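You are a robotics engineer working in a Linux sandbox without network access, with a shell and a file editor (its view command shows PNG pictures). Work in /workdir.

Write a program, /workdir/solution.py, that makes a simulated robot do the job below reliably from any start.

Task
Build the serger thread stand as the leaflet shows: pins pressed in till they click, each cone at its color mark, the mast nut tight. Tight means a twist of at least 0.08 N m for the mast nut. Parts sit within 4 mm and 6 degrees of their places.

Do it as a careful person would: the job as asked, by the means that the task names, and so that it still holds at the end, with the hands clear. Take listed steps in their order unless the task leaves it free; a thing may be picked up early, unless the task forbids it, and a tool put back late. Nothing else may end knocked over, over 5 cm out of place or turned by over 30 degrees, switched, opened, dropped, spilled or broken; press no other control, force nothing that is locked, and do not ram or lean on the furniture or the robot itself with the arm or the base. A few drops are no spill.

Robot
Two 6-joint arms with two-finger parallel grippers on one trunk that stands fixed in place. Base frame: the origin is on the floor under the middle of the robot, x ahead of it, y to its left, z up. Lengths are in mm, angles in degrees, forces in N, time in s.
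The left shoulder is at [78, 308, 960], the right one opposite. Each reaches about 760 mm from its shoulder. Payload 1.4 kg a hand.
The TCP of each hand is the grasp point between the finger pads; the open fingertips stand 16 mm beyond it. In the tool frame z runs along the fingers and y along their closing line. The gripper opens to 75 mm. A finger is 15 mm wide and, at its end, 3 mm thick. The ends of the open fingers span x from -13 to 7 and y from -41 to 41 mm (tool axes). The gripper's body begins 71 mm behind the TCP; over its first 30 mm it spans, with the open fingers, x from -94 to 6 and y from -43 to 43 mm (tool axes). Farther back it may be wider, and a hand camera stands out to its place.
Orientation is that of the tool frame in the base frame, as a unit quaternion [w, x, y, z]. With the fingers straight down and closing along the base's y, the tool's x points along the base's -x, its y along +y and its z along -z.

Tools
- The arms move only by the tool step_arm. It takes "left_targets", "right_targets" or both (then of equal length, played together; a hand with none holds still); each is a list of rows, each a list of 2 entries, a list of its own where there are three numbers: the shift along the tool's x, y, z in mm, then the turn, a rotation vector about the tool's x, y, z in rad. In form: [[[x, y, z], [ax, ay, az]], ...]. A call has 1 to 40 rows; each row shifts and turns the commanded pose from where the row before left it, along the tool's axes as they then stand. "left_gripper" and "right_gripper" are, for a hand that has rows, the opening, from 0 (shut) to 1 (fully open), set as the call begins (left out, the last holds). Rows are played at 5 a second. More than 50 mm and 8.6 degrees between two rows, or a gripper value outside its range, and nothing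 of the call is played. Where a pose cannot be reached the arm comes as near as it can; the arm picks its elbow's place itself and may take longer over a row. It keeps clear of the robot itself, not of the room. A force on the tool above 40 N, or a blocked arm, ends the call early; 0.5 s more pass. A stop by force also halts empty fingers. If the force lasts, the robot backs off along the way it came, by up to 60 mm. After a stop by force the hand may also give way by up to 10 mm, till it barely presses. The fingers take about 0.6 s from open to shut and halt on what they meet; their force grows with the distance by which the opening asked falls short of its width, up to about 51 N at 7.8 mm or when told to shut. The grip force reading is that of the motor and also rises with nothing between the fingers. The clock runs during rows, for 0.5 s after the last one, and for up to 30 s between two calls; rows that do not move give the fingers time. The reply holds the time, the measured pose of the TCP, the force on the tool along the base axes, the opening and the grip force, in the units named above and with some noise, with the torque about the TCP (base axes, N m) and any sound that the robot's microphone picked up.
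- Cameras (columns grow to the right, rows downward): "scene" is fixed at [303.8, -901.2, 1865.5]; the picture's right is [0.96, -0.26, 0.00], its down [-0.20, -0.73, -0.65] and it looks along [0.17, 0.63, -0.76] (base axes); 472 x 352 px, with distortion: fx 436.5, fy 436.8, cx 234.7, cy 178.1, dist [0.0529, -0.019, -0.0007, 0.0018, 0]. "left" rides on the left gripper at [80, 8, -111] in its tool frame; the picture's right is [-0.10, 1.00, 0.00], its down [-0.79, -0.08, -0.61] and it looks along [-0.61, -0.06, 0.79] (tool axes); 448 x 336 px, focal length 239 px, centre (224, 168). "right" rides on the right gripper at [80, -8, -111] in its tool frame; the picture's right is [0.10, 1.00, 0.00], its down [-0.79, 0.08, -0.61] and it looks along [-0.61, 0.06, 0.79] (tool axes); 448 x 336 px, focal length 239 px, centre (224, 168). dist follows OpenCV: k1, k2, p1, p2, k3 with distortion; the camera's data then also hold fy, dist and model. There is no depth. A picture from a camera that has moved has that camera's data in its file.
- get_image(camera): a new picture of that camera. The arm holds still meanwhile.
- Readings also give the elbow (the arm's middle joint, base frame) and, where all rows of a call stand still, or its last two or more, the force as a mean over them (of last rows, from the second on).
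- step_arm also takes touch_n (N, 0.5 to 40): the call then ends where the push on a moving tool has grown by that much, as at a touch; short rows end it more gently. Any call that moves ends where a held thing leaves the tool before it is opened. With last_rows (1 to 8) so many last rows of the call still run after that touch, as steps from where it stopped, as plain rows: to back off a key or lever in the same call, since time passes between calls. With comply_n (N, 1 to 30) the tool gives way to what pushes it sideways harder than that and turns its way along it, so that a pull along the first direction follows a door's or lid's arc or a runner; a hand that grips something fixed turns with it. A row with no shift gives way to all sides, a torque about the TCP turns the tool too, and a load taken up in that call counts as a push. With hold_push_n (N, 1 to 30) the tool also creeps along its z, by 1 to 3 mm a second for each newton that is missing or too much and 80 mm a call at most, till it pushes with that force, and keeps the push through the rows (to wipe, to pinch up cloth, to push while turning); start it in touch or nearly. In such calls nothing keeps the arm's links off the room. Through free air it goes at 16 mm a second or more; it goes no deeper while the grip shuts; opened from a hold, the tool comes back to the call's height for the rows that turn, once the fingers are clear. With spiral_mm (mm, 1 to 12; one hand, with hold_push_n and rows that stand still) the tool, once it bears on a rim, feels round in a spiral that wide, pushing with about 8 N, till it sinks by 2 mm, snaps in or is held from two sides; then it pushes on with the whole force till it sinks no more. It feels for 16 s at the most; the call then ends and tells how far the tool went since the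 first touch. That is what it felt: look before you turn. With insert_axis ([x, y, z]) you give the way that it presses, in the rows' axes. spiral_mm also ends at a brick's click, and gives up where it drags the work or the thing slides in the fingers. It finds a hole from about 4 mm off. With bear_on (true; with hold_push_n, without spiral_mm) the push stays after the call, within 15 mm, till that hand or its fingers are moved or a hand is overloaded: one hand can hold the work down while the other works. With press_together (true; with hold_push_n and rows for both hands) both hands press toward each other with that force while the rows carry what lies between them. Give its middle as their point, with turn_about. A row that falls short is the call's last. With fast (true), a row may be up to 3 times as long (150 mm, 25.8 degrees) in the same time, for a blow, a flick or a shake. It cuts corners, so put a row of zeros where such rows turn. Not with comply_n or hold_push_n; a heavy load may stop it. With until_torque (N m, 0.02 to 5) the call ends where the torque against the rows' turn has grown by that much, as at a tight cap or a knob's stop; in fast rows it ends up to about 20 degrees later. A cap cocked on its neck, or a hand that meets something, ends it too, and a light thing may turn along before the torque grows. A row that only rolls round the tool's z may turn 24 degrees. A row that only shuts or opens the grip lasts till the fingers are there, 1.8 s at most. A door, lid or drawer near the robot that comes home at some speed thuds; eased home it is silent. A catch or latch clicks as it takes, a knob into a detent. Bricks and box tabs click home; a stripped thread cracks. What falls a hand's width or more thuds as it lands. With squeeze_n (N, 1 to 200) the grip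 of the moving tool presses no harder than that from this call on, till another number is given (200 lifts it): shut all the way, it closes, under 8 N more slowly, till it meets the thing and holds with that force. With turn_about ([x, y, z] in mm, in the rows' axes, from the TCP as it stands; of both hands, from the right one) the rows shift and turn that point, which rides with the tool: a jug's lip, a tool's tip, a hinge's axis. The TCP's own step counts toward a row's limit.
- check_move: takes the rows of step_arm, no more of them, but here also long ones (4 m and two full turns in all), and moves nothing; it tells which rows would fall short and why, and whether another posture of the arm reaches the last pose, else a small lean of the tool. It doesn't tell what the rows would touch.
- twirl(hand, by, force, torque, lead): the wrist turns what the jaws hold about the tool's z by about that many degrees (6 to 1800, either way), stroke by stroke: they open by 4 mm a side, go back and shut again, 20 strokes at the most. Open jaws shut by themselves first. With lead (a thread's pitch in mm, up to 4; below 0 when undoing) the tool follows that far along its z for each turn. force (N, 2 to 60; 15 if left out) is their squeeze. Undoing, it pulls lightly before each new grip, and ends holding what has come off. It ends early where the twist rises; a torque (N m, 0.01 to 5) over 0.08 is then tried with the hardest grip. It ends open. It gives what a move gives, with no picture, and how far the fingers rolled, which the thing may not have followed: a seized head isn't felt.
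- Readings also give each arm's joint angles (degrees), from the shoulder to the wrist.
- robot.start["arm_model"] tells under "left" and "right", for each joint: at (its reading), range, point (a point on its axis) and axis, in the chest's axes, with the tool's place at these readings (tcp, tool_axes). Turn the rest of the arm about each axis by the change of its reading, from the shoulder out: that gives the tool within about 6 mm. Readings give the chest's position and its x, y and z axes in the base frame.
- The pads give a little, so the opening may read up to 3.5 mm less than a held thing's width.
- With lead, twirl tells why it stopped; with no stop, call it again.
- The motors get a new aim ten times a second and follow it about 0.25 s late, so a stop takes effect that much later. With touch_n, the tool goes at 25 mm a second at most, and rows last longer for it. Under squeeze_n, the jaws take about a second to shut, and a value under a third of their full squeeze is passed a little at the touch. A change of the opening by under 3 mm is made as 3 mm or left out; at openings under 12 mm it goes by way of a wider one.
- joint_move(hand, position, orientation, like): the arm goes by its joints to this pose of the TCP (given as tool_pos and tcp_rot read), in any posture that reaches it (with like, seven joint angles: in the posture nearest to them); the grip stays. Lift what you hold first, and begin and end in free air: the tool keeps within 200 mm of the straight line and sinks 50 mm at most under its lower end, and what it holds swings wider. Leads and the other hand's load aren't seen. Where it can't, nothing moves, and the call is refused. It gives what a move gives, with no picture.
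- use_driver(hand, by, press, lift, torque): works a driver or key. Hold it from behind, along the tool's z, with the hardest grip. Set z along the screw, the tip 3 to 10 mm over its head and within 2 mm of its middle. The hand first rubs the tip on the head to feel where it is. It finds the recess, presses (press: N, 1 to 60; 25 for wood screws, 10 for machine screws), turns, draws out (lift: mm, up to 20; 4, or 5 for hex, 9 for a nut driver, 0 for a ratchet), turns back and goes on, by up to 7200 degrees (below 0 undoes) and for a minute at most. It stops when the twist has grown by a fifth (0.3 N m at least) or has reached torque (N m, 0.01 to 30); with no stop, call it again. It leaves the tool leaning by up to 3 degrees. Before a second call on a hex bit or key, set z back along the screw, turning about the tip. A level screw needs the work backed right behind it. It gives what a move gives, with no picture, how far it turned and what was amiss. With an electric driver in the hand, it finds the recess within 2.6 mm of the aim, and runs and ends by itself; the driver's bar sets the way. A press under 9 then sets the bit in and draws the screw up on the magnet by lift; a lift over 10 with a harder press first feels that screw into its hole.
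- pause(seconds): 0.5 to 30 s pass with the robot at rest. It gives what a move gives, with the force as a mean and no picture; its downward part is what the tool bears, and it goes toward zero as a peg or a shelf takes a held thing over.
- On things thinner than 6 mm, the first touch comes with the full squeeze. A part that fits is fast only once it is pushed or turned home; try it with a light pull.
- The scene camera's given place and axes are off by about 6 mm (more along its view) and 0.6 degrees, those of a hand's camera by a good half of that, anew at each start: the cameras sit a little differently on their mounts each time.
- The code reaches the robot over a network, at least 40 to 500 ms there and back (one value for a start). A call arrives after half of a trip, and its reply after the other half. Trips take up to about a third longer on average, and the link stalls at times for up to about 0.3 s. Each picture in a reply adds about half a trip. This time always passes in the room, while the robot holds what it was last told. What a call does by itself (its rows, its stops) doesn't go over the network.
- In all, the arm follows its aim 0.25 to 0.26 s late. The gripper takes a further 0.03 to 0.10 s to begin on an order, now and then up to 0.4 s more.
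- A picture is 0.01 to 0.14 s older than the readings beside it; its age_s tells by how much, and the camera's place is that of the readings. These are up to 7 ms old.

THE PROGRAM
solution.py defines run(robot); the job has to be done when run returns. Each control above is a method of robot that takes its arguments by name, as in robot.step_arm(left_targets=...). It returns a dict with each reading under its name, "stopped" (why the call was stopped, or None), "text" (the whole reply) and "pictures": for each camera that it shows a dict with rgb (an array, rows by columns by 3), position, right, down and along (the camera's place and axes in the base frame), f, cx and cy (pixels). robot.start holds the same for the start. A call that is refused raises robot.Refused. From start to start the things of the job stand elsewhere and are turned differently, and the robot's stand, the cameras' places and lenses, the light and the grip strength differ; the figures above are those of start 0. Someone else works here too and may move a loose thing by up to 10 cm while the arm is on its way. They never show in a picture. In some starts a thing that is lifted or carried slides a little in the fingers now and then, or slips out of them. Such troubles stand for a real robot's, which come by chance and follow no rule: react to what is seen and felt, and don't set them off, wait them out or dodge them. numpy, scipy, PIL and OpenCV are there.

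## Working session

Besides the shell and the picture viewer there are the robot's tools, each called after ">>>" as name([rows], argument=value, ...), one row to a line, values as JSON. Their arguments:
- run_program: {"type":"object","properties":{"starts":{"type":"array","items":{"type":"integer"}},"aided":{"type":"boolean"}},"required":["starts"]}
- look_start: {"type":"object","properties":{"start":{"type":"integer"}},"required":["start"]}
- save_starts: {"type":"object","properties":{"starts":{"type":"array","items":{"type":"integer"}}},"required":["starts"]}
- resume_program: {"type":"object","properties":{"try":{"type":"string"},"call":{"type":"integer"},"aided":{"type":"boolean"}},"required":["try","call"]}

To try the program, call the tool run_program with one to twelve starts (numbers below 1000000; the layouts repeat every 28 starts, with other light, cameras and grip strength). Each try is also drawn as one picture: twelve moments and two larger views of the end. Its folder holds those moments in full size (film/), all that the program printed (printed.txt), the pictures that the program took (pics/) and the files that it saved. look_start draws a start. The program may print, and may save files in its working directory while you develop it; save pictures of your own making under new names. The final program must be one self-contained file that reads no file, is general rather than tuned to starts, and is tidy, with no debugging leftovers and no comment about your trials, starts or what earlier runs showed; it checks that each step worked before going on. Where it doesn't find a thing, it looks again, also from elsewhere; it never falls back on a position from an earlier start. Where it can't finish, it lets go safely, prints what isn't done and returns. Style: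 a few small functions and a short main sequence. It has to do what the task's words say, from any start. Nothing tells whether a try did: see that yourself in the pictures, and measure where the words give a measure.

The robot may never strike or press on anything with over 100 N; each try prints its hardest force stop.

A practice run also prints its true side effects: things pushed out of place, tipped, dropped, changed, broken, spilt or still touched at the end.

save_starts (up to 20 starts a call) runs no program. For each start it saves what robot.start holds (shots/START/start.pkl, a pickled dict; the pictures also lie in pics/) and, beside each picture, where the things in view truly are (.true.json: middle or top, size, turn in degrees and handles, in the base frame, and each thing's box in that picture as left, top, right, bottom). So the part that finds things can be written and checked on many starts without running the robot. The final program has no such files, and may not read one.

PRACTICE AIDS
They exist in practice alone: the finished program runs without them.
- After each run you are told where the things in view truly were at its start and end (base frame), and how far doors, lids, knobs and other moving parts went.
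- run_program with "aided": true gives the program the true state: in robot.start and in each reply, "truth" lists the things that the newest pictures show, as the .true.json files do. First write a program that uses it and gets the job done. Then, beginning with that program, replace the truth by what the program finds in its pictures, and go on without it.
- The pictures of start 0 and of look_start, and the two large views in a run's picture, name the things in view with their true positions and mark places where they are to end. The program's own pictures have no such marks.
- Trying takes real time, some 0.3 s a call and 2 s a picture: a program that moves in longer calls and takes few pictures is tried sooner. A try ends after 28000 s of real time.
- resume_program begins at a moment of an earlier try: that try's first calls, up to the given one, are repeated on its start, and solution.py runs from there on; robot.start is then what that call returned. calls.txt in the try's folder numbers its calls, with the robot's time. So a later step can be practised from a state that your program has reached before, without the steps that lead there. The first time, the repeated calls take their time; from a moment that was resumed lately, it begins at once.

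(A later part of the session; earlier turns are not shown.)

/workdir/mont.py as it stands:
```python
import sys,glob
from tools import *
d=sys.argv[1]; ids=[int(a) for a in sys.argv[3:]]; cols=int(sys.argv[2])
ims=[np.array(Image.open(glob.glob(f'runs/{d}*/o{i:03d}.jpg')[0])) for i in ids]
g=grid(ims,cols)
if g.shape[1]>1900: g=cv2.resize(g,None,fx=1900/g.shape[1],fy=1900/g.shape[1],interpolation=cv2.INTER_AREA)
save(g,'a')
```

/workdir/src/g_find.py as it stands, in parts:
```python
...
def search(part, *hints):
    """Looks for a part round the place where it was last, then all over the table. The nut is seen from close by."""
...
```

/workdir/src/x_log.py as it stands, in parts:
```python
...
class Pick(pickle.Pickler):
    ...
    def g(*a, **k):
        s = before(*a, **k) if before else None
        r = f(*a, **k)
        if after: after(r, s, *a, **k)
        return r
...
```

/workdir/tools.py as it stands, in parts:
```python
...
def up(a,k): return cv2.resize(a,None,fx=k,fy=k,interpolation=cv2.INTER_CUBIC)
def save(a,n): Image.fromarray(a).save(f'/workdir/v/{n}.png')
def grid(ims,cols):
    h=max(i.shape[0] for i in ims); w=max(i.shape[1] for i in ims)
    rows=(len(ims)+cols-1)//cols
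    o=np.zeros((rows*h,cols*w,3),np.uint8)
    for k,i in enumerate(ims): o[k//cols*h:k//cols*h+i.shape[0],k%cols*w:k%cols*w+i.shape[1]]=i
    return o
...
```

```bash
cd /workdir; for d in runs/025_*; do echo "== $d"; grep -B1 -E "^Trouble: a [a-z]+ has moved" $d/printed.txt | grep "  look" | sed -E 's/tool \[[^]]*\]//; s/\[[^]]*\]//g' | cut -c1-220; done
```

```text
== runs/025_start56
  look 41 #157 right  mat 0.90 racks 0.70 base 0.83 | holder m0.73 s166 e0.6  | low holder m0.33 s34 e0.5 | low holder m0.40 s46 e0.7 | low nut m0.27 s59 e3.9
  look 91 #344 left  mat 0.33 base 0.76 | cone m0.00 s0 e0.3  | low cone m0.11 s19 e0.6 | low cone m0.39 s69 e0.4
  look 137 #537 right  mat 0.84 racks 0.85 base 0.85 | extension m0.78 s182 e0.2  | low nut m0.26 s67 e2.4
== runs/025_start58
  look 47 #197 right  mat 0.42 base 0.81 | holder m0.76 s148 e0.2  | low cone m0.40 s39 e0.8 | low bar m0.10 s29 e0.3
== runs/025_start61
  look 75 #318 left  mat 0.77 base 0.85 | cone m0.65 s124 e0.5  | low cone m0.23 s151 e0.8
  look 127 #526 right  mat 0.91 racks 0.76 base 0.70 | extension m0.79 s192 e0.3  | low holder* m0.14 s55 e0.5 | low nut m0.28 s90 e8.9
== runs/025_start62
  look 26 #95 left  mat 0.77 racks 0.89 base 0.96 | pin m0.80 s79 e0.3  | low cone m0.28 s217 e2.5
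  look 46 #173 left  mat 0.93 base 0.89 | pin m0.87 s75 e0.7  | low cone m0.00 s25 e74.3
  look 78 #294 right  mat 0.00 racks 0.87 base 0.89 | holder m0.72 s199 e0.4  | low mast m0.25 s121 e0.2
  look 240 #665 left  mat 0.58 racks 0.80 base 0.72 | holder m0.51 s14 e0.1  | low pin* m0.44 s15 e0.3 | low mast m0.15 s18 e342.5 | low extension m0.19 s54 e0.1
  look 246 #685 left  mat 0.57 racks 0.81 base 0.60 | holder m0.20 s32 e0.1  | low mast m0.19 s77 e342.4 | low holder* m0.39 s28 e0.6 | low holder* m0.30 s40 e0.2 | low holder* m0.34 s51 e0.7
== runs/025_start63
  look 49 #208 left  mat 0.78 racks 0.78 | holder m0.28 s139 e77.3 
  look 143 #524 left  mat 0.86 racks 0.87 | holder m0.93 s142 e0.2  | low mast m0.29 s191 e2.3
  look 149 #542 left  mat 0.90 racks 0.52 base 0.98 | holder m0.90 s193 e0.2  | low extension m0.20 s195 e0.3
  look 155 #560 left  mat 0.88 racks 0.54 base 0.93 | holder m0.88 s192 e0.2  | low extension m0.23 s197 e0.7
  look 161 #578 left  mat 0.88 racks 0.50 base 1.00 | holder m0.89 s193 e0.1  | low extension m0.21 s193 e1.2
  look 167 #596 left  mat 0.88 racks 0.57 base 0.98 | holder m0.89 s191 e0.2  | low extension m0.18 s196 e0.9
  look 173 #614 left  mat 0.90 racks 0.59 base 0.95 | holder m0.88 s193 e0.2  | low extension m0.21 s191 e1.0
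== runs/025_start65
== runs/025_start68
  look 80 #336 left  mat 0.97 | cone m0.75 s232 e0.4  | low cone m0.11 s44 e1.0
== runs/025_start71
== runs/025_start72
  look 15 #52 right  mat 0.86 racks 0.91 base 0.93 | pin m0.77 s79 e1.1  | low nut m0.20 s58 e468.8
  look 35 #146 right  mat 0.70 racks 0.95 | pin m0.78 s73 e0.2  | low cone m0.19 s52 e1.5
  look 94 #393 left  mat 0.44 base 0.81 | holder m0.78 s147 e0.9  | low cone m0.29 s34 e0.6 | low nut m0.30 s20 e463.8
  look 154 #657 right  mat 0.17 base 0.80 | bar m1.00 s222 e0.2  | low nut m0.28 s15 e463.8
== runs/025_start74
  look 74 #298 left  mat 0.86 base 0.82 | cone m0.64 s178 e0.6  | low cone m0.28 s63 e0.8
== runs/025_start78
  look 119 #509 right  mat 0.53 racks 0.82 base 0.82 | extension m0.77 s186 e0.2  | low nut m0.15 s27 e5.5
== runs/025_start80
  look 41 #174 right  mat 0.87 | holder m0.08 s186 e55.9 
  look 87 #357 left  mat 0.88 base 0.96 | cone m0.67 s86 e0.7  | low cone m0.29 s35 e0.7 | low cone m0.44 s93 e1.2
  look 95 #385 left  mat 0.91 base 0.88 | cone m0.24 s17 e0.5 
```

```bash
cd /workdir; for d in runs/025_*; do echo "== $d"; grep -E "^ locate" $d/printed.txt | head -10 | awk '{printf "%s %s %s %s; ", $2, substr($4,1,1), $5, $NF} END {print ""}'; done; cat > stats.py <<'EOF'
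import re,glob,sys,numpy as np,collections
D=collections.defaultdict(list)
for f in glob.glob('runs/%s*/printed.txt'%sys.argv[1]):
    for l in open(f):
        for m in re.finditer(r'\| (\w+) m(\S+) s(\d+) e(\S+)',l): D[m[1]].append(tuple(map(float,m.groups()[1:])))
for k,v in D.items():
    v=np.array(v); g=v[(v[:,1]>15)&(v[:,2]>=0)&(v[:,2]<3)]; b=v[(v[:,1]>15)&(v[:,2]>=5)]
    print(k,len(v),'good',len(g),np.percentile(g[:,0],[0,1,5,25,50]).round(2),'bad',len(b),np.percentile(b[:,0],[10,50,90]).round(2) if len(b) else '', 'err',np.percentile(v[v[:,2]>=0,2],[50,90,99]).round(1))
EOF
python stats.py 025
```

```text
== runs/025_start56
cone T [0.81 e0.6; cone T [0.87 e0.4; cone T [0.96 e1.0; cone T [0.77 e1.0; bar T [1.15 e1.4; holder T [1.11 e1.1; holder T [1.08 e1.1; holder T [1.06 e0.8; holder T [1.06 e3.2; nut T [0.99 e2.5; 
== runs/025_start58
cone T [0.81 e3.3; cone T [0.82 e1.0; cone T [0.91 e0.2; cone T [0.81 e0.9; bar T [1.17 e1.4; holder T [1.09 e1.2; holder T [1.08 e2.5; holder T [1.1 e1.7; holder T [1.08 e0.9; nut T [1.06 e0.6; 
== runs/025_start61
cone T [0.93 e0.5; cone T [0.9 e0.5; cone T [0.83 e0.8; cone T [0.79 e1.0; bar T [1.16 e1.9; holder T [1.09 e0.8; holder T [1.1 e0.8; holder T [1.1 e0.5; holder T [1.09 e0.6; nut T [1.04 e9.0; 
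== runs/025_start62
cone T [0.75 e0.9; cone T [0.89 e0.6; cone T [0.89 e1.1; cone T [0.69 e1.9; bar T [1.13 e1.5; holder T [1.1 e0.7; holder T [1.07 e1.0; holder T [1.07 e1.2; holder T [1.05 e2.2; nut T [0.99 e0.4; 
== runs/025_start63
cone T [0.86 e4.0; cone T [0.91 e0.9; cone T [0.97 e1.0; cone T [0.83 e1.8; bar T [1.18 e1.3; holder T [1.1 e0.8; holder T [1.1 e1.6; holder T [1.06 e0.9; holder T [1.08 e1.8; nut T [1.04 e0.7; 
== runs/025_start65
cone T [0.83 e1.3; cone T [0.81 e1.2; cone T [0.91 e1.1; cone T [0.73 e2.0; bar T [1.16 e0.8; holder T [1.1 e0.7; holder T [1.08 e0.9; holder T [1.09 e0.9; holder T [0.93 e1.9; nut T [1.15 e0.6; 
== runs/025_start68
cone T [0.85 e0.9; cone T [0.89 e0.4; cone T [0.94 e0.8; cone T [0.84 e3.2; bar T [1.18 e2.5; holder T [1.08 e0.8; holder T [1.1 e1.6; holder T [1.08 e0.7; holder T [1.06 e1.0; nut T [1.08 e1.1; 
== runs/025_start71
cone T [0.82 e1.4; cone T [0.85 e0.4; cone T [0.92 e0.7; cone T [0.74 e6.5; bar T [1.14 e5.7; holder T [0.97 e2.2; holder T [0.96 e5.0; holder T [0.91 e5.6; holder T [0.68 e15.1; nut T [0.85 e790.3; 
== runs/025_start72
cone T [0.8 e0.6; cone T [0.85 e0.8; cone T [0.93 e1.0; cone T [0.86 e2.8; bar T [1.16 e2.1; holder T [1.07 e1.2; holder T [1.07 e1.1; holder T [1.05 e1.0; holder T [1.06 e2.4; nut T [0.64 e468.8; 
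== runs/025_start74
cone T [0.86 e0.4; cone T [0.96 e0.5; cone T [0.91 e0.3; cone T [0.82 e2.3; bar T [1.24 e3.3; holder T [1.11 e0.6; holder T [1.11 e1.1; holder T [1.09 e1.0; holder T [1.06 e0.5; nut T [1.1 e0.8; 
== runs/025_start78
cone T [0.86 e2.2; cone T [0.89 e0.4; cone T [0.93 e0.4; cone T [0.82 e0.7; bar T [1.18 e2.6; holder T [1.09 e0.9; holder T [1.08 e0.8; holder T [1.07 e0.5; holder T [1.06 e0.6; nut T [0.93 e6.1; 
== runs/025_start80
cone T [0.83 e0.6; cone T [0.99 e1.0; cone T [0.96 e1.0; cone T [0.83 e1.0; bar T [1.08 e1.7; holder T [1.09 e0.8; holder T [1.1 e3.1; holder T [1.1 e0.4; holder T [1.07 e1.6; nut T [0.98 e1.8; 
pin 558 good 483 [0.45 0.58 0.68 0.76 0.83] bad 0  err [0.4 1.3 2.5]
holder 406 good 391 [0.2  0.59 0.66 0.74 0.79] bad 3 [0.12 0.28 0.41] err [ 0.5  1.  14.4]
cone 343 good 314 [0.24 0.49 0.55 0.64 0.7 ] bad 0  err [0.8 1.8 4.5]
mast 83 good 76 [0.61 0.67 0.72 0.82 0.88] bad 0  err [0.6 1.5 1.8]
extension 230 good 227 [0.58 0.65 0.69 0.73 0.76] bad 1 [0.4 0.4 0.4] err [1.1 2.1 2.7]
bar 269 good 170 [0.47 0.6  0.67 0.8  0.87] bad 68 [0.68 0.8  0.9 ] err [ 1.2  8.  11.6]
nut 262 good 135 [0.44 0.45 0.52 0.64 0.74] bad 21 [0.46 0.75 0.88] err [ 2.8  4.3 11. ]
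```

```bash
cd /workdir; sed -n '/step 15/,$p' runs/025_start56/printed.txt | grep -v "^ *$" | sed -E 's/ +/ /g' | cut -c1-230 | head -70
```

```text
CHECKPOINT 603 step 15 t 1179.1
 fetch bar [-118. -24. -0.] score 0.39 right at [ 0. 32. 17.] dir [-0. -0. -1.] w 20 -> left at [ 0. -32. 6.] dir [-0.98 0.21 0. ] w 12 [-143. 16. 181.]
 look 155 #606 right tool [-1.39 1.21 -0.38 -0.06 -0.13 -0.22] mat 0.96 base 0.87 | bar m1.00 s288 e0.1 [-0.09 0.06 0.03 -0.03 -0.01 -0.04]
 look 156 #608 right tool [-0.35 0.84 -0.12 -0.08 0.02 -0.12] mat 0.67 base 0.93 | bar m1.00 s258 e0.1 [-0.07 -0.04 0.06 -0.14 -0.11 -0.06]
 look 157 #612 right tool [ 0.59 -0.38 0.18 -0. 0.04 0.08] mat 0.06 base 0.94 | bar m0.97 s166 e0.2 [ 0.01 -0.01 -0.15 -0.02 0.04 0.07]
 look 158 #617 right tool [-0.22 -1.35 -0.56 0.21 -0.12 0.05] mat 0.00 base 0.97 | bar m0.98 s191 e0.3 [ 0.1 0.1 -0.14 -0.05 -0.4 0.01]
 seized bar width 19.2 of 20.2 miss [-0.2 -0.95 1.15 0.06 0.29 0.32]
 look 159 #621 right tool [ 0.05 -0.45 -0.27 0.08 -0.02 0. ] mat 1.00 base 0.96 | bar m0.93 s96 e0.5 [-1.04 0.37 -0.12 -0.23 -0.27 -0.27]
 look 160 #623 right tool [ 0.58 0.03 0.06 0.01 0.1 -0.11] mat 0.76 racks 0.89 base 0.85 | bar m0.91 s96 e0.6 [-0.03 0.09 0.13 -0.01 0.09 -0.01]
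 look 161 #626 left tool [ 0.25 -0.16 0.42 0.01 0.03 -0.02] mat 0.75 racks 0.65 base 0.80 | bar m0.88 s199 e0.5 [-0. 0.25 0.31 0.67 0.06 0.02] | low holder* m0.35 s39 e0.5
 look 162 #630 left tool [-0.26 -0.26 0.18 0.01 -0.04 0.07] mat 0.78 racks 0.70 base 0.84 | bar m0.82 s154 e0.6 [-0.04 -0. -0.19 -0.17 0.18 0. ] | low holder* m0.36 s42 e0.5 | low holder* m0.21 s14 e0.3
 look 163 #635 left tool [-0.59 1.7 -0.48 -0.25 -0.14 -0.12] mat 0.76 racks 0.79 base 0.85 | bar m0.68 s137 e0.3 [-0.06 -0.25 0.33 -0.02 0.03 -0.07] | low holder* m0.40 s44 e0.5
 seized bar width 11.2 of 12.0 miss [-0.95 0.02 0.09 -0.31 0.3 0.41]
 look 164 #642 left tool [-0.47 0.44 -0.26 -0.08 -0.08 0. ] mat 0.81 racks 0.80 base 0.85 | bar m0.72 s86 e2.3 [ 1.64 -0.06 -0.4 0.08 0.56 -0.75] | low holder* m0.39 s44 e0.5
 look 165 #644 left tool [ 0.21 -1.04 0.13 0.13 -0. -0.06] mat 0.88 | extension m0.70 s199 e0.3 [ 0.08 -0.26 -0.11 -0.17 -0.2 -0.44] | bar m0.47 s86 e2.8 [-0.19 0.06 -0.01 -0.19 -0.04 0.43]
 hover [-0. 0.] [ 1.3 -0.65 23.69 -0.19 -0.43 0.1 ] calls 3 trim [ 0.26 0.24 -0.45 -0.86 -0.34 -0.21]
 look 166 #649 left tool [ 1.13 -0.5 0.01 0.05 0.1 -0.08] mat 0.90 | extension m0.73 s199 e0.1 [ 0. 0.01 0.07 -0.07 -0.14 -0.53] | bar m0.85 s86 e4.2 [ 1.67 -0.07 -0.07 -0.23 0.08 -0.68]
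 hover [-0. 0.] [ 0.64 -0.13 25.32 -0. -0.14 -0.28] calls 2 trim [ 0.25 0.28 -0.39 -1.24 -0.26 -0.15]
 push #652 to 20.0 with 0: [-0.14 -0.63 21.54 0.12 0.19 -0.01] F [0.2 0.3 0.2] open 11.2
 push #653 to 11.0 with 2: [-0.64 -0.36 21.61 1.11 1.49 0.37] F [-2.9 1.7 1.8] open 11.2
 hover [ 0.07 -0.21] [ 0. -0.7 25.14 0.01 0.01 0.14] calls 2 trim [ 0.31 0.22 -0.63 -0.82 -0.4 -0.2 ]
 push #656 to 20.0 with 0: [-0.76 -0.83 21.78 0.14 0.23 0.25] F [ 0.2 -0.1 0.7] open 11.2
 push #657 to 11.0 with 2: [-1.3 -0.02 21.77 1.14 1.07 0.14] F [ 1.9 -0.6 -0.3] open 11.2
 hover [-0.13 -0.01] [-0.4 -0.68 26.75 0.09 0.17 0.02] calls 1 trim [ 0.29 0.22 -0.65 -0.69 -0.37 -0.2 ]
 push #659 to 20.0 with 0: [-0.7 -1.65 21.59 0.13 0.12 0.31] F [-0.2 -0.7 1.1] open 11.2
 push #660 to 11.0 with 2: [-1.18 0.08 22.06 1.15 1.3 0.16] F [ 2.9 -0.9 -0.7] open 11.2
 hover [-0.75 0.19] [-1.18 -0.16 26.09 -0.16 0.09 0.21] calls 1 trim [ 0.36 0.21 -0.63 -0.68 -0.5 -0.3 ]
 look 167 #662 left tool [ 1.29 -0.01 -0.19 -0.01 0.14 -0.05] mat 1.00 | extension m0.74 s199 e0.2 [ 0.13 -0.03 0.07 0.08 -0.12 -0.28] | bar m0.94 s86 e4.0 [ 0.43 -0.03 -0. -0.02 0.06 -0.01]
 hover [-0.75 0.19] [-0.63 0.6 26.85 -0.03 0.23 0.02] calls 1 trim [ 0.41 0.21 -0.62 -0.56 -0.55 -0.37]
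 push #664 to 20.0 with 0: [-1.26 -1.19 21.38 0. 0.05 0.23] F [-1.3 0.5 2.3] open 11.2
 push #665 to 11.0 with 2: [-1.49 -0.36 21.46 1.41 1.13 0.02] F [-1.8 1.2 1.5] open 11.2
 hover [-0.21 -1.18] [-0.45 -1.95 26.11 0.04 -0.13 -0.07] calls 3 trim [ 0.19 0.26 -0.6 -0.84 -0.19 -0.21]
 push #669 to 20.0 with 0: [ 0.08 -2.15 16.89 -0.05 -0.4 0.03] F [0.1 0.1 0.1] open 11.2
 push #670 to 11.0 with 2: [ 0.23 -1.94 11.64 0.26 -0.02 0.17] F [ 1.3 -0.6 -1.4] open 11.2
 push #671 to 0.0 with 2: [-1.57 -0.06 11.16 1.13 1.58 0.24] F [ 1.9 -1.4 -0.1] open 11.2
 push #672 to 10.2 with 0: [-2.38 -0.35 12.39 0.18 0.44 0.24] F [ 1.1 -0.6 -1.3] open 11.2
 push #673 to 0.0 with 2: [-2.34 -0.3 11.02 1.26 1.55 -0.01] F [ 2. -0.3 -0.6] open 11.2
 push #674 to 10.0 with 0: [ 0.02 1.27 10.84 0.21 0.27 0.02] F [-0.8 0.1 0.7] open 11.2
 push #675 to 0.0 with 2: [-1.54 1.43 10.67 0.83 1.54 0.18] F [ 0.7 -0.1 2. ] open 11.2
 push #676 to 9.7 with 0: [-0.1 -0.36 11.46 0.4 0.43 0.21] F [ 2.4 -2. -2.5] open 11.2
 push #677 to 0.0 with 2: [-0.89 1.01 11.15 1.14 1.69 0.08] F [ 1.3 -0.5 -0.8] open 11.2
 push #678 to 10.2 with 0: [ 1.91 -0.03 11.03 0.26 0.1 0.05] F [ 2.2 -1. -0.8] open 11.2
 push #679 to 0.0 with 2: [ 0.6 -0.1 11.07 1.05 1.41 0.29] F [ 0.4 -0.8 0. ] open 11.2
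 push #680 to 10.1 with 0: [ 0.71 0.19 10.94 0.14 0.11 0.17] F [-2.7 1.9 0.4] open 11.2
 push #681 to 0.0 with 2: [ 0.33 0.23 10.96 1.05 1.29 0.15] F [-0.5 -1.1 2.8] open 11.2
 push #682 to 10.0 with 0: [-0.9 -0.2 11.98 0.28 0.32 0.18] F [-2.3 1.1 0.3] open 11.2
 push #683 to 0.0 with 2: [-1.76 -0.14 10.86 1.13 1.46 0.2 ] F [2.5 0.3 1.3] open 11.2
 push #684 to 9.9 with 0: [-0.57 1.65 11.22 0.03 0.23 0.19] F [0.3 0.5 1.2] open 11.2
 push #685 to 0.0 with 2: [-2.21 1.56 10.89 0.87 1.37 0.32] F [ 2.8 -0.7 -0.6] open 11.2
 push #686 to 9.9 with 0: [-1.56 1.76 12.8 0.04 0.35 0.3 ] F [ 4. -1.6 -3.8] open 11.2
 push #687 to 0.0 with 2: [-2.04 1.77 11.23 1.11 1.35 0.18] F [ 1.6 -1.5 -1.3] open 11.2
 push #688 to 10.2 with 0: [-1.67 1.08 12.18 0.15 0.22 0.2 ] F [-1.1 0.1 1.4] open 11.2
 push #689 to 0.0 with 2: [-2.26 1.53 10.96 1.16 1.28 0.23] F [ 1.2 0.2 -1. ] open 11.2
 push #690 to 10.0 with 0: [ 1.9 -1.13 10.68 0.33 0.26 0.24] F [-0.6 0.6 0.8] open 11.2
 push #691 to 0.0 with 2: [ 0.17 -1.04 10.92 1.12 1.35 0.29] F [ 0.6 -0.5 0.1] open 11.2
 push #692 to 9.9 with 0: [ 0.39 0.69 11.32 0.12 -0. 0.3 ] F [-2. 1.1 0.6] open 11.2
 push #693 to 0.0 with 2: [-0.29 0.1 10.79 0.94 1.3 0.17] F [-2.1 1.3 2.6] open 11.2
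 push #694 to 9.8 with 0: [-0.63 0.13 11.85 0.05 0.22 0.01] F [-1.7 1.8 1.4] open 11.2
 push #695 to 0.0 with 2: [-1.85 -0.2 11.3 1.17 1.27 0.13] F [ 2.4 -1.5 -1.3] open 11.2
 push #696 to 10.3 with 0: [ 0.64 -1.23 11.4 0.37 -0.03 0.16] F [-0.6 0. 1.4] open 11.2
 push #697 to 0.0 with 2: [-1.21 -0.68 11.12 1.18 1.39 0.28] F [ 2.1 -0.7 -0.7] open 11.2
 push #698 to 10.1 with 0: [ 1.69 -0.24 11.22 0.27 0.33 0.3 ] F [-0.3 0.6 -1.5] open 11.2
 push #699 to 0.0 with 2: [ 0.49 0.4 10.99 1.11 1.35 0.22] F [ 0.9 0. -0.1] open 11.2
 push #700 to 10.0 with 0: [-1.15 0.87 11.96 0.07 0.06 0.35] F [-2. 1.1 0.4] open 11.2
 push #701 to 0.0 with 2: [-1.67 1.35 11.07 1.17 1.52 0.29] F [ 1.4 -1.5 -0.7] open 11.2
 push #702 to 10.1 with 0: [ 2.25 -1.53 11.56 0.27 0.22 0.34] F [-1.2 0.6 -2.5] open 11.2
 push #703 to 0.0 with 2: [ 1. -0.47 10.95 1.16 1.41 0.4 ] F [ 2.3 -1.1 -0.5] open 11.2
 push #704 to 9.9 with 0: [ 1.81 1.53 11.7 0.25 0.1 0.08] F [-1.9 0.9 0.7] open 11.2
 push #705 to 0.0 with 2: [ 1.92 1.57 11.22 1.15 1.53 0.53] F [ 1.1 -0.1 -0.3] open 11.2
 push #706 to 10.2 with 0: [ 0.43 0.88 11.02 0.17 0.33 0.01] F [-2.6 1.2 -0.3] open 11.2
```

```bash
cd /workdir; python mont.py 025_start56 2 163 164 166 167
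```

```text
(no output)
```

View /workdir/v/a.png

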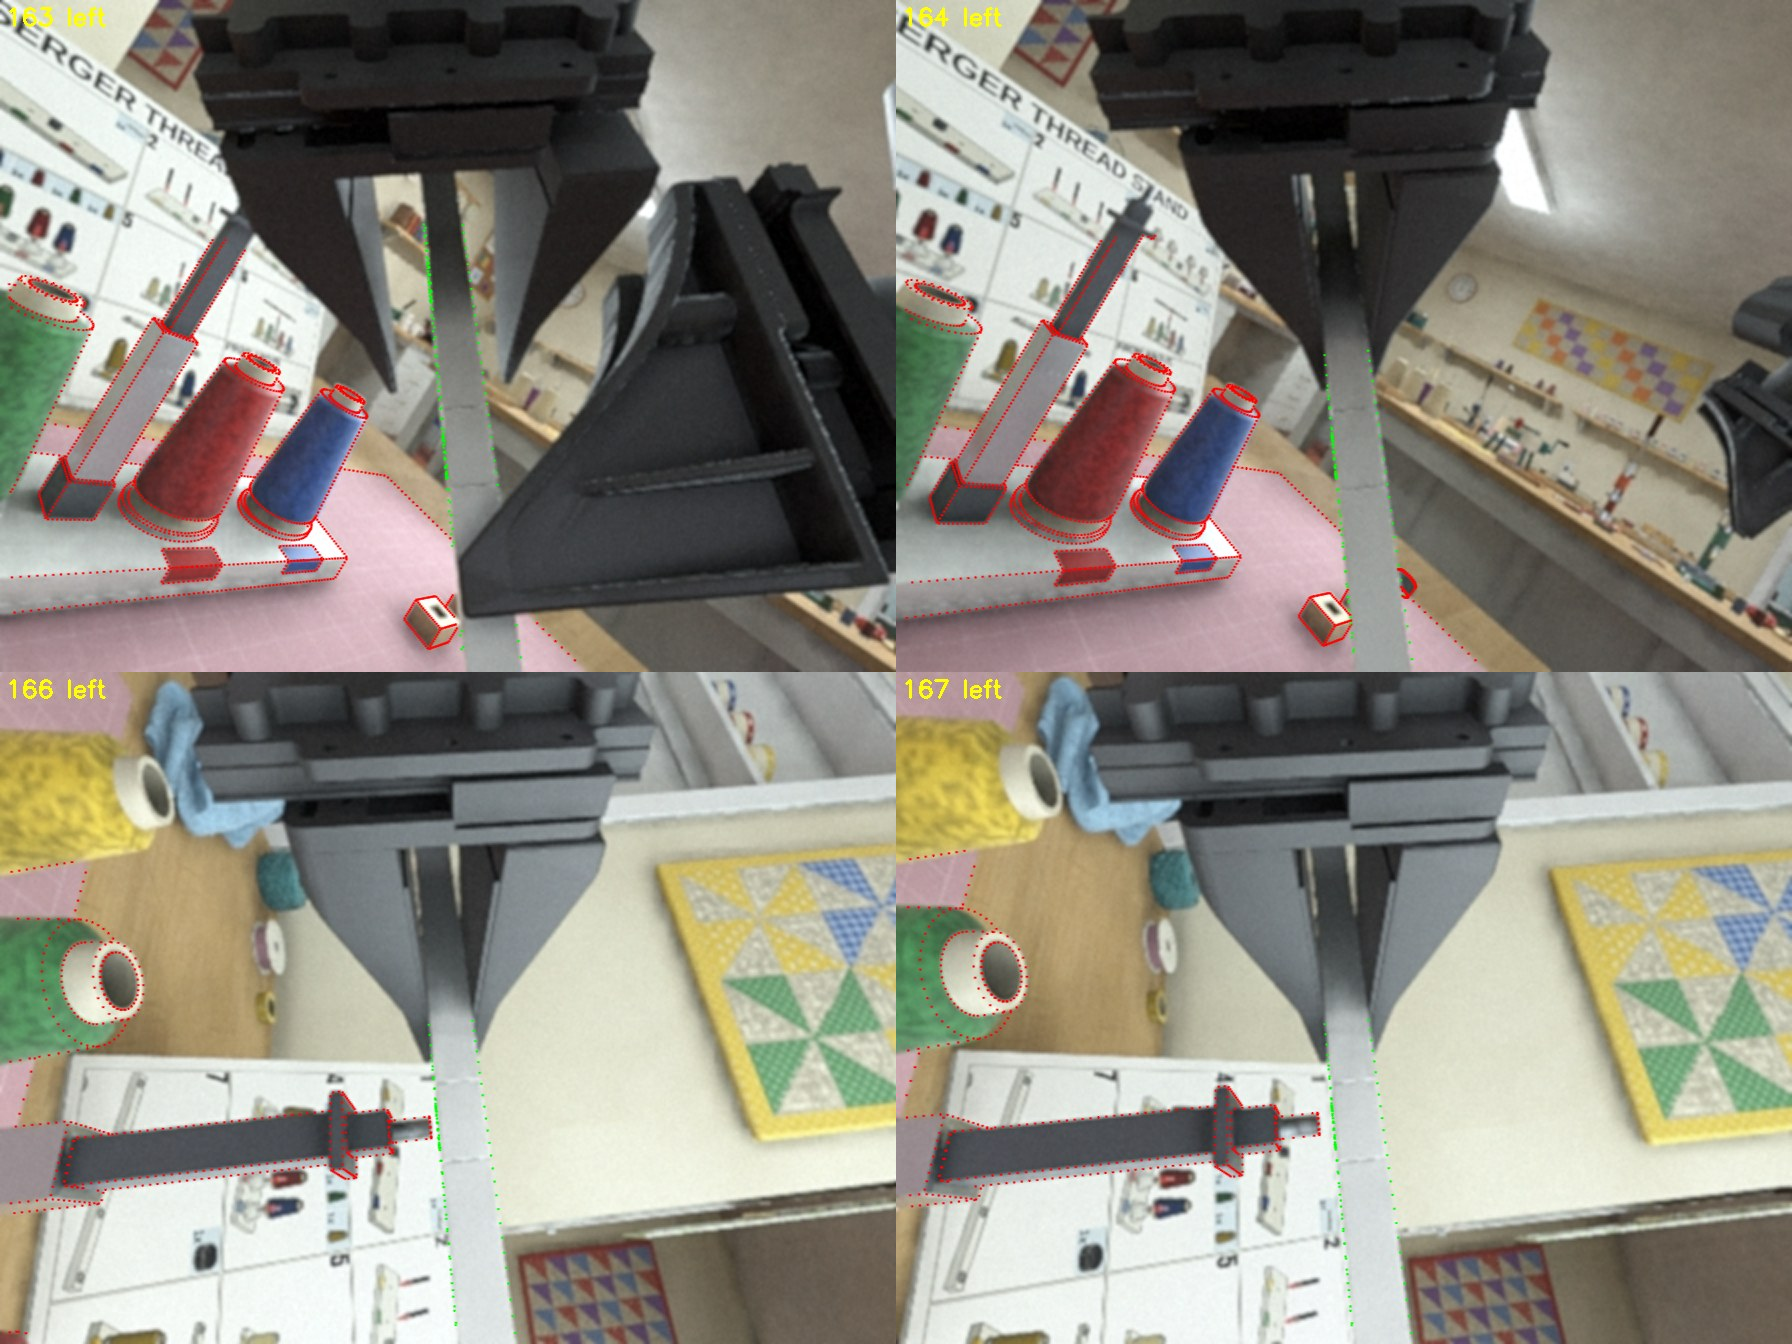

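```bash
cd /workdir; cat > brief.py <<'EOF'
import sys,re,glob
kinds=sys.argv[2].split(',') if len(sys.argv)>2 else None
for d in sorted(glob.glob('runs/%s*'%sys.argv[1])):
    out='== '+d; on=kinds is None; last='';prev=None;n=0
    for l in open(d+'/printed.txt'):
        t=None
        if l.startswith(' fetch'):
            m=re.search(r'fetch (\w+).*score (\S+) (.)',l); on=kinds is None or m[1] in kinds; t='\n %s %s %s%s w%s:'%(m[1],m[2],m[3],'>' if re.search(r'-> [lr]',l) else '',re.findall(r' w (\d+)',l)[-1])
        elif l.startswith('    push'):
            m=re.search(r'to (\S+) with (\d+): \[(.*?)\]',l)
            if int(m[2]): t=' %s@%.0f'%(m[2],float(m[3].split()[2]))
        elif 'snap' in l: t=' SNAP'
        elif l.startswith('    stroke'): t=' %.2f'%float(re.search(r'torque \[(.*?)\]',l)[1].split(',')[2])
        elif l.startswith('    top'): m=re.search(r'nut \[(.*?)\].*heading (\S+)',l); t=' (%.1f %s)'%(float(m[1].split()[2])-213.8,m[2])
        elif l.startswith('  look'): last=l.split()[1]
        elif l.startswith(('   seized',)): t=' o'+last
        elif l.startswith(('    hover','CHECK',' locate',' marks','    bore')) or not l.strip(): pass
        else: t='\n   [o%s] '%last+l.strip()[:110]
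        if t and on:
            if t==prev: n+=1
            else: out+=('x%d'%(n+1) if n else '')+t; n=0
            prev=t
    print(out+('x%d'%(n+1) if n else ''))
EOF
python brief.py 025 bar,mast,extension | cut -c1-260
```

```text
== runs/025_start56
 mast 0.88 r w19: o131 4@6 10@1
 extension 0.90 r w19:
   [o137] Trouble: a nut has moved
 extension 0.90 r w19: o149 4@15 4@20 4@19 4@13 4@0 10@1
 bar 0.39 r> w12: o158 o163 2@22x3 2@21 2@12 2@11x25 8@12x3
   [o167] Trouble: the bar does not go home 2@22 2@21x2 2@22x7 2@21 2@22x2 2@21 2@22x4 2@21x2 2@22 2@21 2@22x2
   [o176] Trouble: the bar does not go on 2@22x4 2@21 2@22x5 2@21 2@22x2 2@21 2@22x8 2@21 2@22
   [o185] Trouble: the bar does not go on 2@22x11 2@21 2@22 2@21 2@22 2@12 2@11x6 2@12 2@11 2@12 2@11x12 2@12 2@11x3 8@12x3
   [o192] Trouble: the bar does not go home 2@22x2 2@21 2@22x15 2@11x26 8@12x3
   [o200] Trouble: the bar does not go home 2@22x11 2@21x3 2@22x4 2@21 2@22x3 2@21 2@22
   [o209] Trouble: the bar does not go on
   [o209] Gave up: too many tries at one step. Not in place or not tight: bar, nut.
== runs/025_start58
== runs/025_start61
 mast 0.91 r w19: o120 4@22 4@10 4@1 10@2
 extension 0.93 r w19:
   [o127] Trouble: a nut has moved
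 extension 0.93 r w19: o139 4@19x3 4@4 10@3 12@0
 bar 0.39 r> w20: o148 o153 2@12 2@3 8@-3
== runs/025_start62
== runs/025_start63
== runs/025_start65
 mast 0.91 r w19: o115 4@22 4@11 4@1 10@4 12@2
 extension 0.91 r w19: o123 4@10 4@1 10@3 12@1
 bar 0.39 l> w20: o131 o136 2@13 2@11x3 2@1 8@0
== runs/025_start68
 mast 0.82 r w19: o120 4@22 4@5 10@0
 extension 0.82 r w19: o128 4@20x3 4@19 4@20 4@3 10@-1
 bar 0.36 l> w12: o137 o142 2@11 2@12x5 2@0 8@2
== runs/025_start71
== runs/025_start72
 mast 0.91 r w19: o141 4@7 10@4 12@0
 extension 0.91 r w19: o149 4@20 4@4 10@1
 bar 0.38 r> w12:
   [o154] Trouble: a nut has moved
   [o194] Trouble: cannot find the nut
 bar 0.38 r> w12: o230 o235 2@11x2 2@12 2@11x4 2@10 2@11x3 2@10 2@-0 8@2
== runs/025_start74
 mast 0.91 r w19: o114 4@8 10@3 12@1
 extension 0.93 r w19: o122 4@6 10@1
 bar 0.40 r> w12: o130 o135 2@12 2@10 2@11x8 8@2
== runs/025_start78
 mast 0.88 r w19: o111 4@10 4@0 10@2
 extension 0.90 r w19:
   [o119] Trouble: a nut has moved
 extension 0.90 r w19: o131 4@7 10@7 12@1
 bar 0.40 r> w20: o139 o144 2@8 8@2
== runs/025_start80
 mast 0.87 r w19: o135 4@23 4@7 10@2
 extension 0.88 r w19: o143 4@20 4@4 10@-0
 bar 0.39 l> w12: o151 o156 2@12 2@-0 8@0
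```

```bash
cd /workdir; python brief.py 025 nut | cut -c1-600
```

```text
== runs/025_start56
== runs/025_start58
== runs/025_start61
 nut 0.75 r w27: o169 2@0 3@1
   [o173] NO FIT
   [o173] Trouble: cannot make out the scene round the nut
   [o173] strokes left at [-8.  0. 17.] dir [ 0.74  0.   -0.67] w 27 90 (5.4 -3.1) -0.02 (5.0 -7.3) 0.03 0.00 (4.4 -8.5) -0.03 0.02 (3.9 -8.4) 0.03 0.06 (3.5 -8.5) 0.06 -0.01 (2.9 -8.2) 0.07 0.04 (2.4 -8.1) -0.01 -0.04 (1.8 -6.0) 0.01x2 (1.5 -2.2) 0.06 0.03 (1.0 -5.9) 0.02x2 (0.5 -5.6) 0.01 0.05 (0.1 -6.8) -0.01 0.04 (-0.3 -7.6) -0.05 0.06 (-0.9 -2.0) 0.38
   [o187] #885 step_arm: stopped in row 21 (left hand): the held thing left the tool; the commanded pose is now the meas (-1.0 -0.0)
   [o188] #894 step_arm: stopped in row 21 (left hand): the held thing left the tool; the commanded pose is now the meas 0.42 (-1.1 0.5) 0.40
   [o190] NO FIT (-1.1 0.5)
   [o191] NO FIT (-1.1 0.5) (1.7 -12.8) (-0.9 -3.0)
   [o193] The stand is built.
== runs/025_start62
== runs/025_start63
== runs/025_start65
 nut 0.65 r w27:
   [o151] Trouble: missed the nut
   [o191] Trouble: cannot find the nut
   [o230] Trouble: cannot find the nut
   [o249] Trouble: cannot reach the nutx3
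   [o249] Gave up: too many tries at one step. Not in place or not tight: nut.
== runs/025_start68
 nut 0.66 r w27: o158 2@-0 3@-1
   [o162] strokes left at [-8. -2. 17.] dir [ 0.72  0.19 -0.67] w 27 90 (6.3 -1.9) 0.06 (6.0 -6.9) 0.00 0.06 (5.5 -7.5) 0.03 0.01 (4.8 -7.9) 0.03 0.00 (4.4 -7.9) 0.04 0.03 (3.8 -7.7) 0.03 0.06 (3.4 -7.8) 0.05 -0.01 (2.9 -7.3) 0.01 0.03 (2.4 -7.4) -0.03 0.06 (2.0 -7.6) 0.01 0.03 (1.5 -7.5) 0.01 0.03 (0.9 -7.9) -0.01 0.03 (0.5 -7.1) 0.03 -0.01 (0.0 -7.7) 0.17x2 (-0.3 -12.4) (-0.4 -4.4) (-0.4 -1.5) (-0.3 -1.0)
   [o180] The stand is built.
== runs/025_start71
== runs/025_start72
 nut 0.76 r w27: o251 2@5x11 2@4 2@6 2@5x6 2@6 2@5x4
   [o261] Trouble: the nut does not go on 2@5x10 2@6 2@5 2@6 2@5x7 2@6 2@5x3
   [o270] Trouble: the nut does not go on 2@5x8 2@6 2@5x4 2@6 2@5 2@6 2@5x4 2@6 2@5x3
   [o279] Trouble: the nut does not go on 2@5x16 2@6 2@5 2@6 2@5x5
   [o288] Trouble: the nut does not go on 2@5x11 2@6 2@5 2@6 2@5x10
   [o297] Trouble: the nut does not go on 2@6 2@5x4 2@6 2@5x5 2@6x2 2@5x2 2@8x3 2@5x5 2@1 3@1
   [o307] strokes right at [ 0.  0. 10.] dir [ 0.5   0.86 -0.1 ] w 27 90 (5.9 -0.0) -0.01 (6.2 -3.6) 0.07 0.10 (6.2 -6.1) 0.03 0.07 (5.9 -7.6) 0.02 0.03 (5.4 -6.8) 0.03 0.04 (5.1 -7.2) 0.07 0.06 (4.7 -6.8) 0.06 0.09 (4.2 -7.7) 0.06 0.02 (4.0 -7.9) -0.02 0.11 (3.6 -6.9) 0.02 0.09 (3.2 -6.7) 0.04 0.02 (2.7 -6.5) 0.02 0.06 (2.0 -7.9) 0.01 0.03 (1.9 -7.3) 0.12 0.13 (1.5 -2.4) 0.15 0.20
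   [o323] NO FIT (1.5 -2.4)
   [o324] NO FIT (1.5 -2.4) (5.0 -6.9) (6.1 -6.5) 0.15 0.22 (1.7 -1.3) 0.22 0.15 (1.0 -1.0) 0.18x2
   [o329] NO FIT (1.0 -1.0)
   [o330] NO FIT (1.0 -1.0)
   [o331] NO FIT (1.0 -1.0) (0.9 -1.6)
   [o332] The stand is built.
== runs/025_start74
 nut 0.73 r w27: o151 2@3x24
   [o161] Trouble: the nut does not go on 2@3x4 2@-0 3@0
   [o165] strokes right at [-2. -8. 17.] dir [ 0.19  0.72 -0.67] w 27 90 (5.6 2.2) 0.04 (5.6 -3.3) -0.02 0.05 (5.2 -6.0) 0.01 0.00 (4.5 -6.4) -0.02 0.01 (4.0 -6.9) 0.01 0.06 (3.5 -7.9) 0.00x2 (3.1 -8.7) 0.02 0.05 (2.6 -7.9) 0.01 0.03 (2.0 -8.5) 0.03 0.06 (1.5 -9.0) -0.01 0.03 (1.0 -9.2) 0.03 0.00 (0.4 -7.8) 0.06 0.12 (-0.2 -7.5) 0.04 -0.01 (-0.8 -8.2) 0.27 0.30 (-0.5 -13.6) (-0.5 -9.0) (-0.2 -2.1) (-0.4 -2.1)
   [o183] The stand is built.
== runs/025_start78
 nut 0.75 r w27: o160 2@5 2@4 2@5x22
   [o170] Trouble: the nut does not go on 2@6 2@5x20 2@6 2@5x2
   [o179] Trouble: the nut does not go on 2@5x3 2@6x2 2@5x2 2@6 2@5 2@6x2 2@2 3@2
   [o185] strokes left at [-7. -2. 18.] dir [ 0.65  0.17 -0.74] w 27 90 (6.2 -2.4) 0.08 (5.0 -6.1) 0.07x2 (4.2 -6.5) 0.01 0.00 (3.6 -6.8) 0.01x2 (3.1 -7.1) 0.02 0.00 (2.7 -7.0) 0.03 0.05 (2.0 -7.7) 0.03 0.05 (1.9 -8.1) 0.03 0.02 (1.5 -7.6) 0.02x2 (0.8 -8.3) 0.07 0.06 (0.4 -7.9) 0.07 0.06 (-0.2 -7.7) 0.04 0.01 (-0.6 -7.8) 0.02 0.08 (-1.1 -8.2) 0.29 0.41 (-0.2 -16.6) (-0.4 -9.5) (-0.5 -2.0) (-0.7 -1.6)
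   [o203] The stand is built.
== runs/025_start80
 nut 0.29 r> w27: o172 o177 2@-0 3@-1
   [o181] strokes left at [-9. -5. 14.] dir [ 0.79  0.46 -0.41] w 27 90 (6.3 0.1) 0.00 (6.3 -5.6) 0.01 0.07 (5.6 -5.1) 0.04 0.10 (5.2 -5.8) 0.04 0.00 (4.6 -7.0) 0.05 0.04 (4.0 -7.6) 0.07 0.04 (3.5 -8.4) 0.08 0.03 (3.0 -9.5) 0.05 0.01 (2.5 -9.1) 0.14 0.01 (2.1 -9.3) 0.05 0.04 (1.5 -9.6) 0.03 0.05 (0.9 -10.9) 0.07 0.04 (0.5 -10.7) 0.05 0.07 (0.4 -9.0)
   [o195] #911 step_arm: stopped in row 22 (left hand): the held thing left the tool; the commanded pose is now the meas 0.21 (0.3 -1.7) 0.21 (-0.5 -11.3) (-0.6 -9.5) (0.0 -6.8) (0.8 -6.2) 0.22 (0.4 -10.6) (0.7 -6.3) (0.8 -1.5) (0.7 -1.9)
   [o204] The stand is built.
```

```bash
cd /workdir; for s in 72 78 74 61; do echo == $s; sed -n '/step 16/,$p' runs/025_start$s/printed.txt | grep -E "look|fetch|locate|bore|seized" | sed -E 's/ +/ /g; s/tool \[[^]]*\]//; s/\| low.*//' | awk '/fetch/{f=1} /locate|bore/||(f&&n++<11)' | cut -c1-200; done
```

```text
== 72
 locate nut dark True [0.9 0.88 0.88] [-112. -433. 2.] axis [-0.09 -0.99 -0.05] e0.6
 locate nut dark True [0.84 0.82 0.76] [-113. -433. 3.] axis [-0.07 -1. 0. ] e0.9
 bore 0.23
 bore 0.00
 bore 0.05
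 bore 0.03
 fetch nut [-112. -425. 3.] score 0.76 right at [-11. 0. 11.] dir [ 0.99 0. -0.1 ] w 27 -> 
 look 248 #915 right  mat 0.98 | nut m0.56 s62 e0.8 [-0.1 0.2 0.19 1.53 1.66 0.22]
 look 249 #917 right  mat 0.97 | nut m0.71 s80 e0.8 [-0.09 -0.09 -0.02 -0.43 0.71 -0.13]
 look 250 #922 right  mat 0.97 | nut m0.68 s87 e0.9 [ 0.04 0.04 0.05 0.18 -0.41 -0.28]
 look 251 #927 right  mat 1.00 | nut m0.72 s94 e0.9 [ 0.13 -0.13 0.18 0.06 -0.51 -0.41]
 seized nut width 25.5 of 27 miss [-0.44 0.12 0.4 -0.21 -0.25 -0.28]
 look 252 #932 right  mat 1.00 | nut m0.82 s80 e0.9 [ 0.86 0.08 0.19 -0.62 -1.82 0.04]
 look 253 #934 right  | extension m0.81 s93 e1.0 [ 0.1 -0.06 -0.08 0.23 -0.41 0.19] | nut m0.84 s79 e2.2 [ 1.25 -0.02 0.37 -0.25 -0.26 -0. ]
 look 254 #939 right  | extension m0.74 s109 e1.2 [-0.1 0.23 -0.31 -0.14 -0.05 0.42] | nut m0.76 s74 e3.1 [ 0.48 0.01 0.16 -0.08 -0.19 0.03]
 look 255 #953 right  | extension m0.71 s108 e1.3 [-0.07 0.13 -0.15 0.1 0.08 0.21] | nut m0.79 s75 e2.5 [ 0.22 -0.03 0.1 -0.12 0.09 0.02]
 look 256 #969 right  | extension m0.77 s108 e1.4 [-0.13 0.18 -0.09 0.04 0.02 -0.1 ] | nut m0.79 s75 e3.3 [ 0.15 -0. 0.04 -0.04 -0.05 0.02]
== 78
 locate nut dark True [1.05 1.03 0.99] [ -75. -438. 4.] axis [-0.07 -1. -0. ] e1.5
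 locate nut dark True [0.97 0.95 0.89] [ -74. -439. 2.] axis [-0.07 -1. 0.01] e1.3
 bore 0.16
 bore -0.00
 bore -0.00
 bore 0.03
 fetch nut [ -74. -431. 2.] score 0.75 right at [-11. 0. 11.] dir [ 0.99 0. -0.1 ] w 27 -> 
 look 157 #632 right  mat 0.98 | nut m0.74 s60 e1.0 [-0.04 -0.47 0. -0.06 2.85 -0.01]
 look 158 #634 right  mat 0.86 | nut m0.83 s77 e1.0 [-0.09 0.09 -0.07 -0.79 0.33 0.16]
 look 159 #639 right  mat 0.87 | nut m0.77 s86 e1.5 [ 0.72 0.11 0.36 -0.37 -0.15 -0.29]
 look 160 #644 right  mat 0.84 | nut m0.70 s92 e2.2 [ 0.68 0.14 0.4 0.03 -0.23 0.01]
 seized nut width 25.4 of 27 miss [-1.2 -0.01 0.98 0.02 -0.32 0.4 ]
 look 161 #650 right  mat 0.85 | nut m0.83 s78 e2.8 [ 0.99 0.09 0.03 -0.04 -2.73 0.01]
 look 162 #652 right  | extension m0.81 s116 e0.6 [ 0.19 -0.36 0.19 0.44 -0.06 0.08] | nut m0.83 s78 e3.3 [-0.05 -0.04 0.02 -0.13 0.25 0.03]
 look 163 #655 right  | extension m0.80 s122 e0.9 [-0.22 -0.06 -0.15 -0. -0.09 -0.03] | nut m0.77 s78 e3.6 [ 0.24 -0.04 0.07 -0.08 -0.32 0.01]
 look 164 #671 right  | extension m0.75 s122 e1.0 [-0.09 -0.03 -0.22 -0.02 0.03 0.05] | nut m0.73 s75 e4.0 [ 0.01 -0.01 0.01 -0.04 0.14 0.03]
 look 165 #685 right  | extension m0.73 s122 e1.1 [-0.13 0. -0.14 0. 0.04 -0.15] | nut m0.80 s75 e3.0 [-0. -0.01 -0. -0.02 0.04 0.06]
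== 74
 locate nut dark True [1.08 1.07 0.95] [-115. -367. 8.] axis [-0.01 0. 1. ] e0.5
 locate nut dark True [0.95 0.9 0.68] [ -14. -365. 8.] axis [0. 0. 1.] e0.7
 bore 0.03
 bore 0.08
 bore 0.00
 bore 0.01
 fetch nut [ -14. -365. -0.] score 0.73 right at [-6. 2. 19.] dir [ 0.57 -0.15 -0.81] w 27 -> 
 look 148 #612 right  mat 0.99 base 0.96 | nut m0.71 s78 e0.9 [-0.58 -0.15 0.45 -0.74 -6.56 -0.72]
 look 149 #614 right  mat 0.97 racks 0.72 base 0.89 | nut m0.55 s70 e2.7 [-0.94 0.2 1.74 0.07 1.36 -0.09]
 look 150 #617 right  mat 0.88 racks 0.80 base 0.55 | nut m0.52 s74 e2.5 [ 0.15 -0.11 -0.19 0.16 -0.18 -0.06]
 look 151 #620 right  mat 0.98 racks 0.59 | nut m0.58 s74 e2.4 [ 0.03 -0. -0.01 -0.07 0.05 -0.15]
 seized nut width 25.8 of 27 miss [ 0.14 0.06 0.34 -0.36 -0.08 0.38]
 look 152 #623 right  mat 0.98 racks 0.78 base 1.00 | nut m0.65 s51 e1.9 [ 0.27 -0.15 0.14 0.01 0.43 0.02]
 look 153 #625 right  mat 0.97 base 0.67 | extension m0.77 s100 e0.6 [ 0.18 0.06 0.01 0.04 0.31 -0.17] | nut m0.79 s51 e2.4 [ 1.27 -0.42 -1.34 0.67 4.2 0.1 ]
 look 154 #630 right  mat 0.97 | extension m0.88 s127 e0.5 [ 0.06 0.11 -0.08 -0.05 -0.01 -0.22] | nut m0.83 s51 e4.0 [ 1.22 -0.3 -1. 0.56 2.95 0.04]
 look 155 #643 right  mat 0.91 | extension m0.86 s123 e0.5 [ 0.06 0.06 -0.16 0.12 0. 0.21] | nut m0.90 s51 e4.9 [ 0.71 -0.14 -0.26 0.09 0.2 0.02]
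 look 156 #654 right  mat 0.98 | extension m0.87 s124 e0.5 [ 0.13 0.11 -0.13 0. 0.09 0.18] | nut m0.90 s51 e5.3 [ 0.22 -0.02 -0.04 0.04 0. 0.01]
== 61
 locate nut dark True [0.98 0.97 0.96] [ -21. -437. 3.] axis [ 0.1 -0.99 0.03] e1.4
 locate nut dark True [0.94 0.71 0.71] [ -20. -437. 3.] axis [ 0.1 -1. 0.01] e1.1
 bore 0.20
 bore -0.00
 bore 0.00
 bore 0.01
 fetch nut [ -21. -430. 3.] score 0.75 right at [-11. 0. 10.] dir [1. 0. 0.] w 27 -> 
 look 166 #667 right  mat 1.00 | nut m0.91 s63 e1.0 [ 0.21 -0.28 -0.33 0.36 0.32 0.03]
 look 167 #669 right  mat 1.00 | nut m0.80 s80 e1.0 [ 0.09 -0.12 0.26 0.07 0.12 0.25]
 look 168 #674 right  mat 1.00 | nut m0.80 s90 e1.1 [ 0.31 -0. 0.36 -0. -0.43 0.18]
 look 169 #677 right  mat 1.00 | nut m0.85 s96 e1.1 [ 0.36 0.25 0.24 -0.27 -0.38 -0.27]
 seized nut width 25.6 of 27 miss [-1.42 1.39 -0.79 -0.68 0.43 0.26]
 look 170 #680 right  mat 1.00 | nut m0.86 s83 e1.7 [ 0.69 1.59 0.69 -0.16 0.26 0.02]
 look 171 #682 right  | extension m0.74 s94 e0.6 [-0.06 0.04 -0.16 -0.17 0.01 0.08] | nut m0.88 s82 e2.0 [-0.16 -0.01 -0. -0.14 1.44 0.07]
 look 172 #685 right  | extension m0.75 s126 e0.5 [-0.12 -0.12 -0.11 0.07 -0.13 0.11] | nut m0.78 s73 e2.8 [ 0.15 -0.01 0.2 -0.08 0.39 0. ]
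 look 173 #694 right  | nut m0.78 s73 e0.7 [ 0. -0. -0. 0. -0. -0.]
 look 174 #701 left  | nut m0.73 s63 e1.4 [ 0.37 -0.59 -0.3 0.05 0.55 0.02] | bar m0.89 s411 e0.6 [-0.39 -0.41 -0.09 0.01 -0.13 -3.23]
```

```bash
cd /workdir; cat > crop.py <<'EOF'
import sys,glob
from tools import *
# usage: crop.py cols run:id ... ; centre crop round the fingertips
cols=int(sys.argv[1]); ims=[]
for a in sys.argv[2:]:
    d,ids=a.split(':')
    for i in ids.split(','):
        im=np.array(Image.open(glob.glob(f'runs/{d}*/o{int(i):03d}.jpg')[0]))[200:520,290:610].copy()
        im=up(im,1.4); cv2.putText(im,d[-2:]+':'+i,(5,20),0,.6,(255,255,0),2); ims.append(im)
save(grid(ims,cols),'a')
EOF
python crop.py 4 025_start72:250,251,252,254 025_start78:159,160,161,163 025_start74:150,151,152,154
```

```text
(no output)
```

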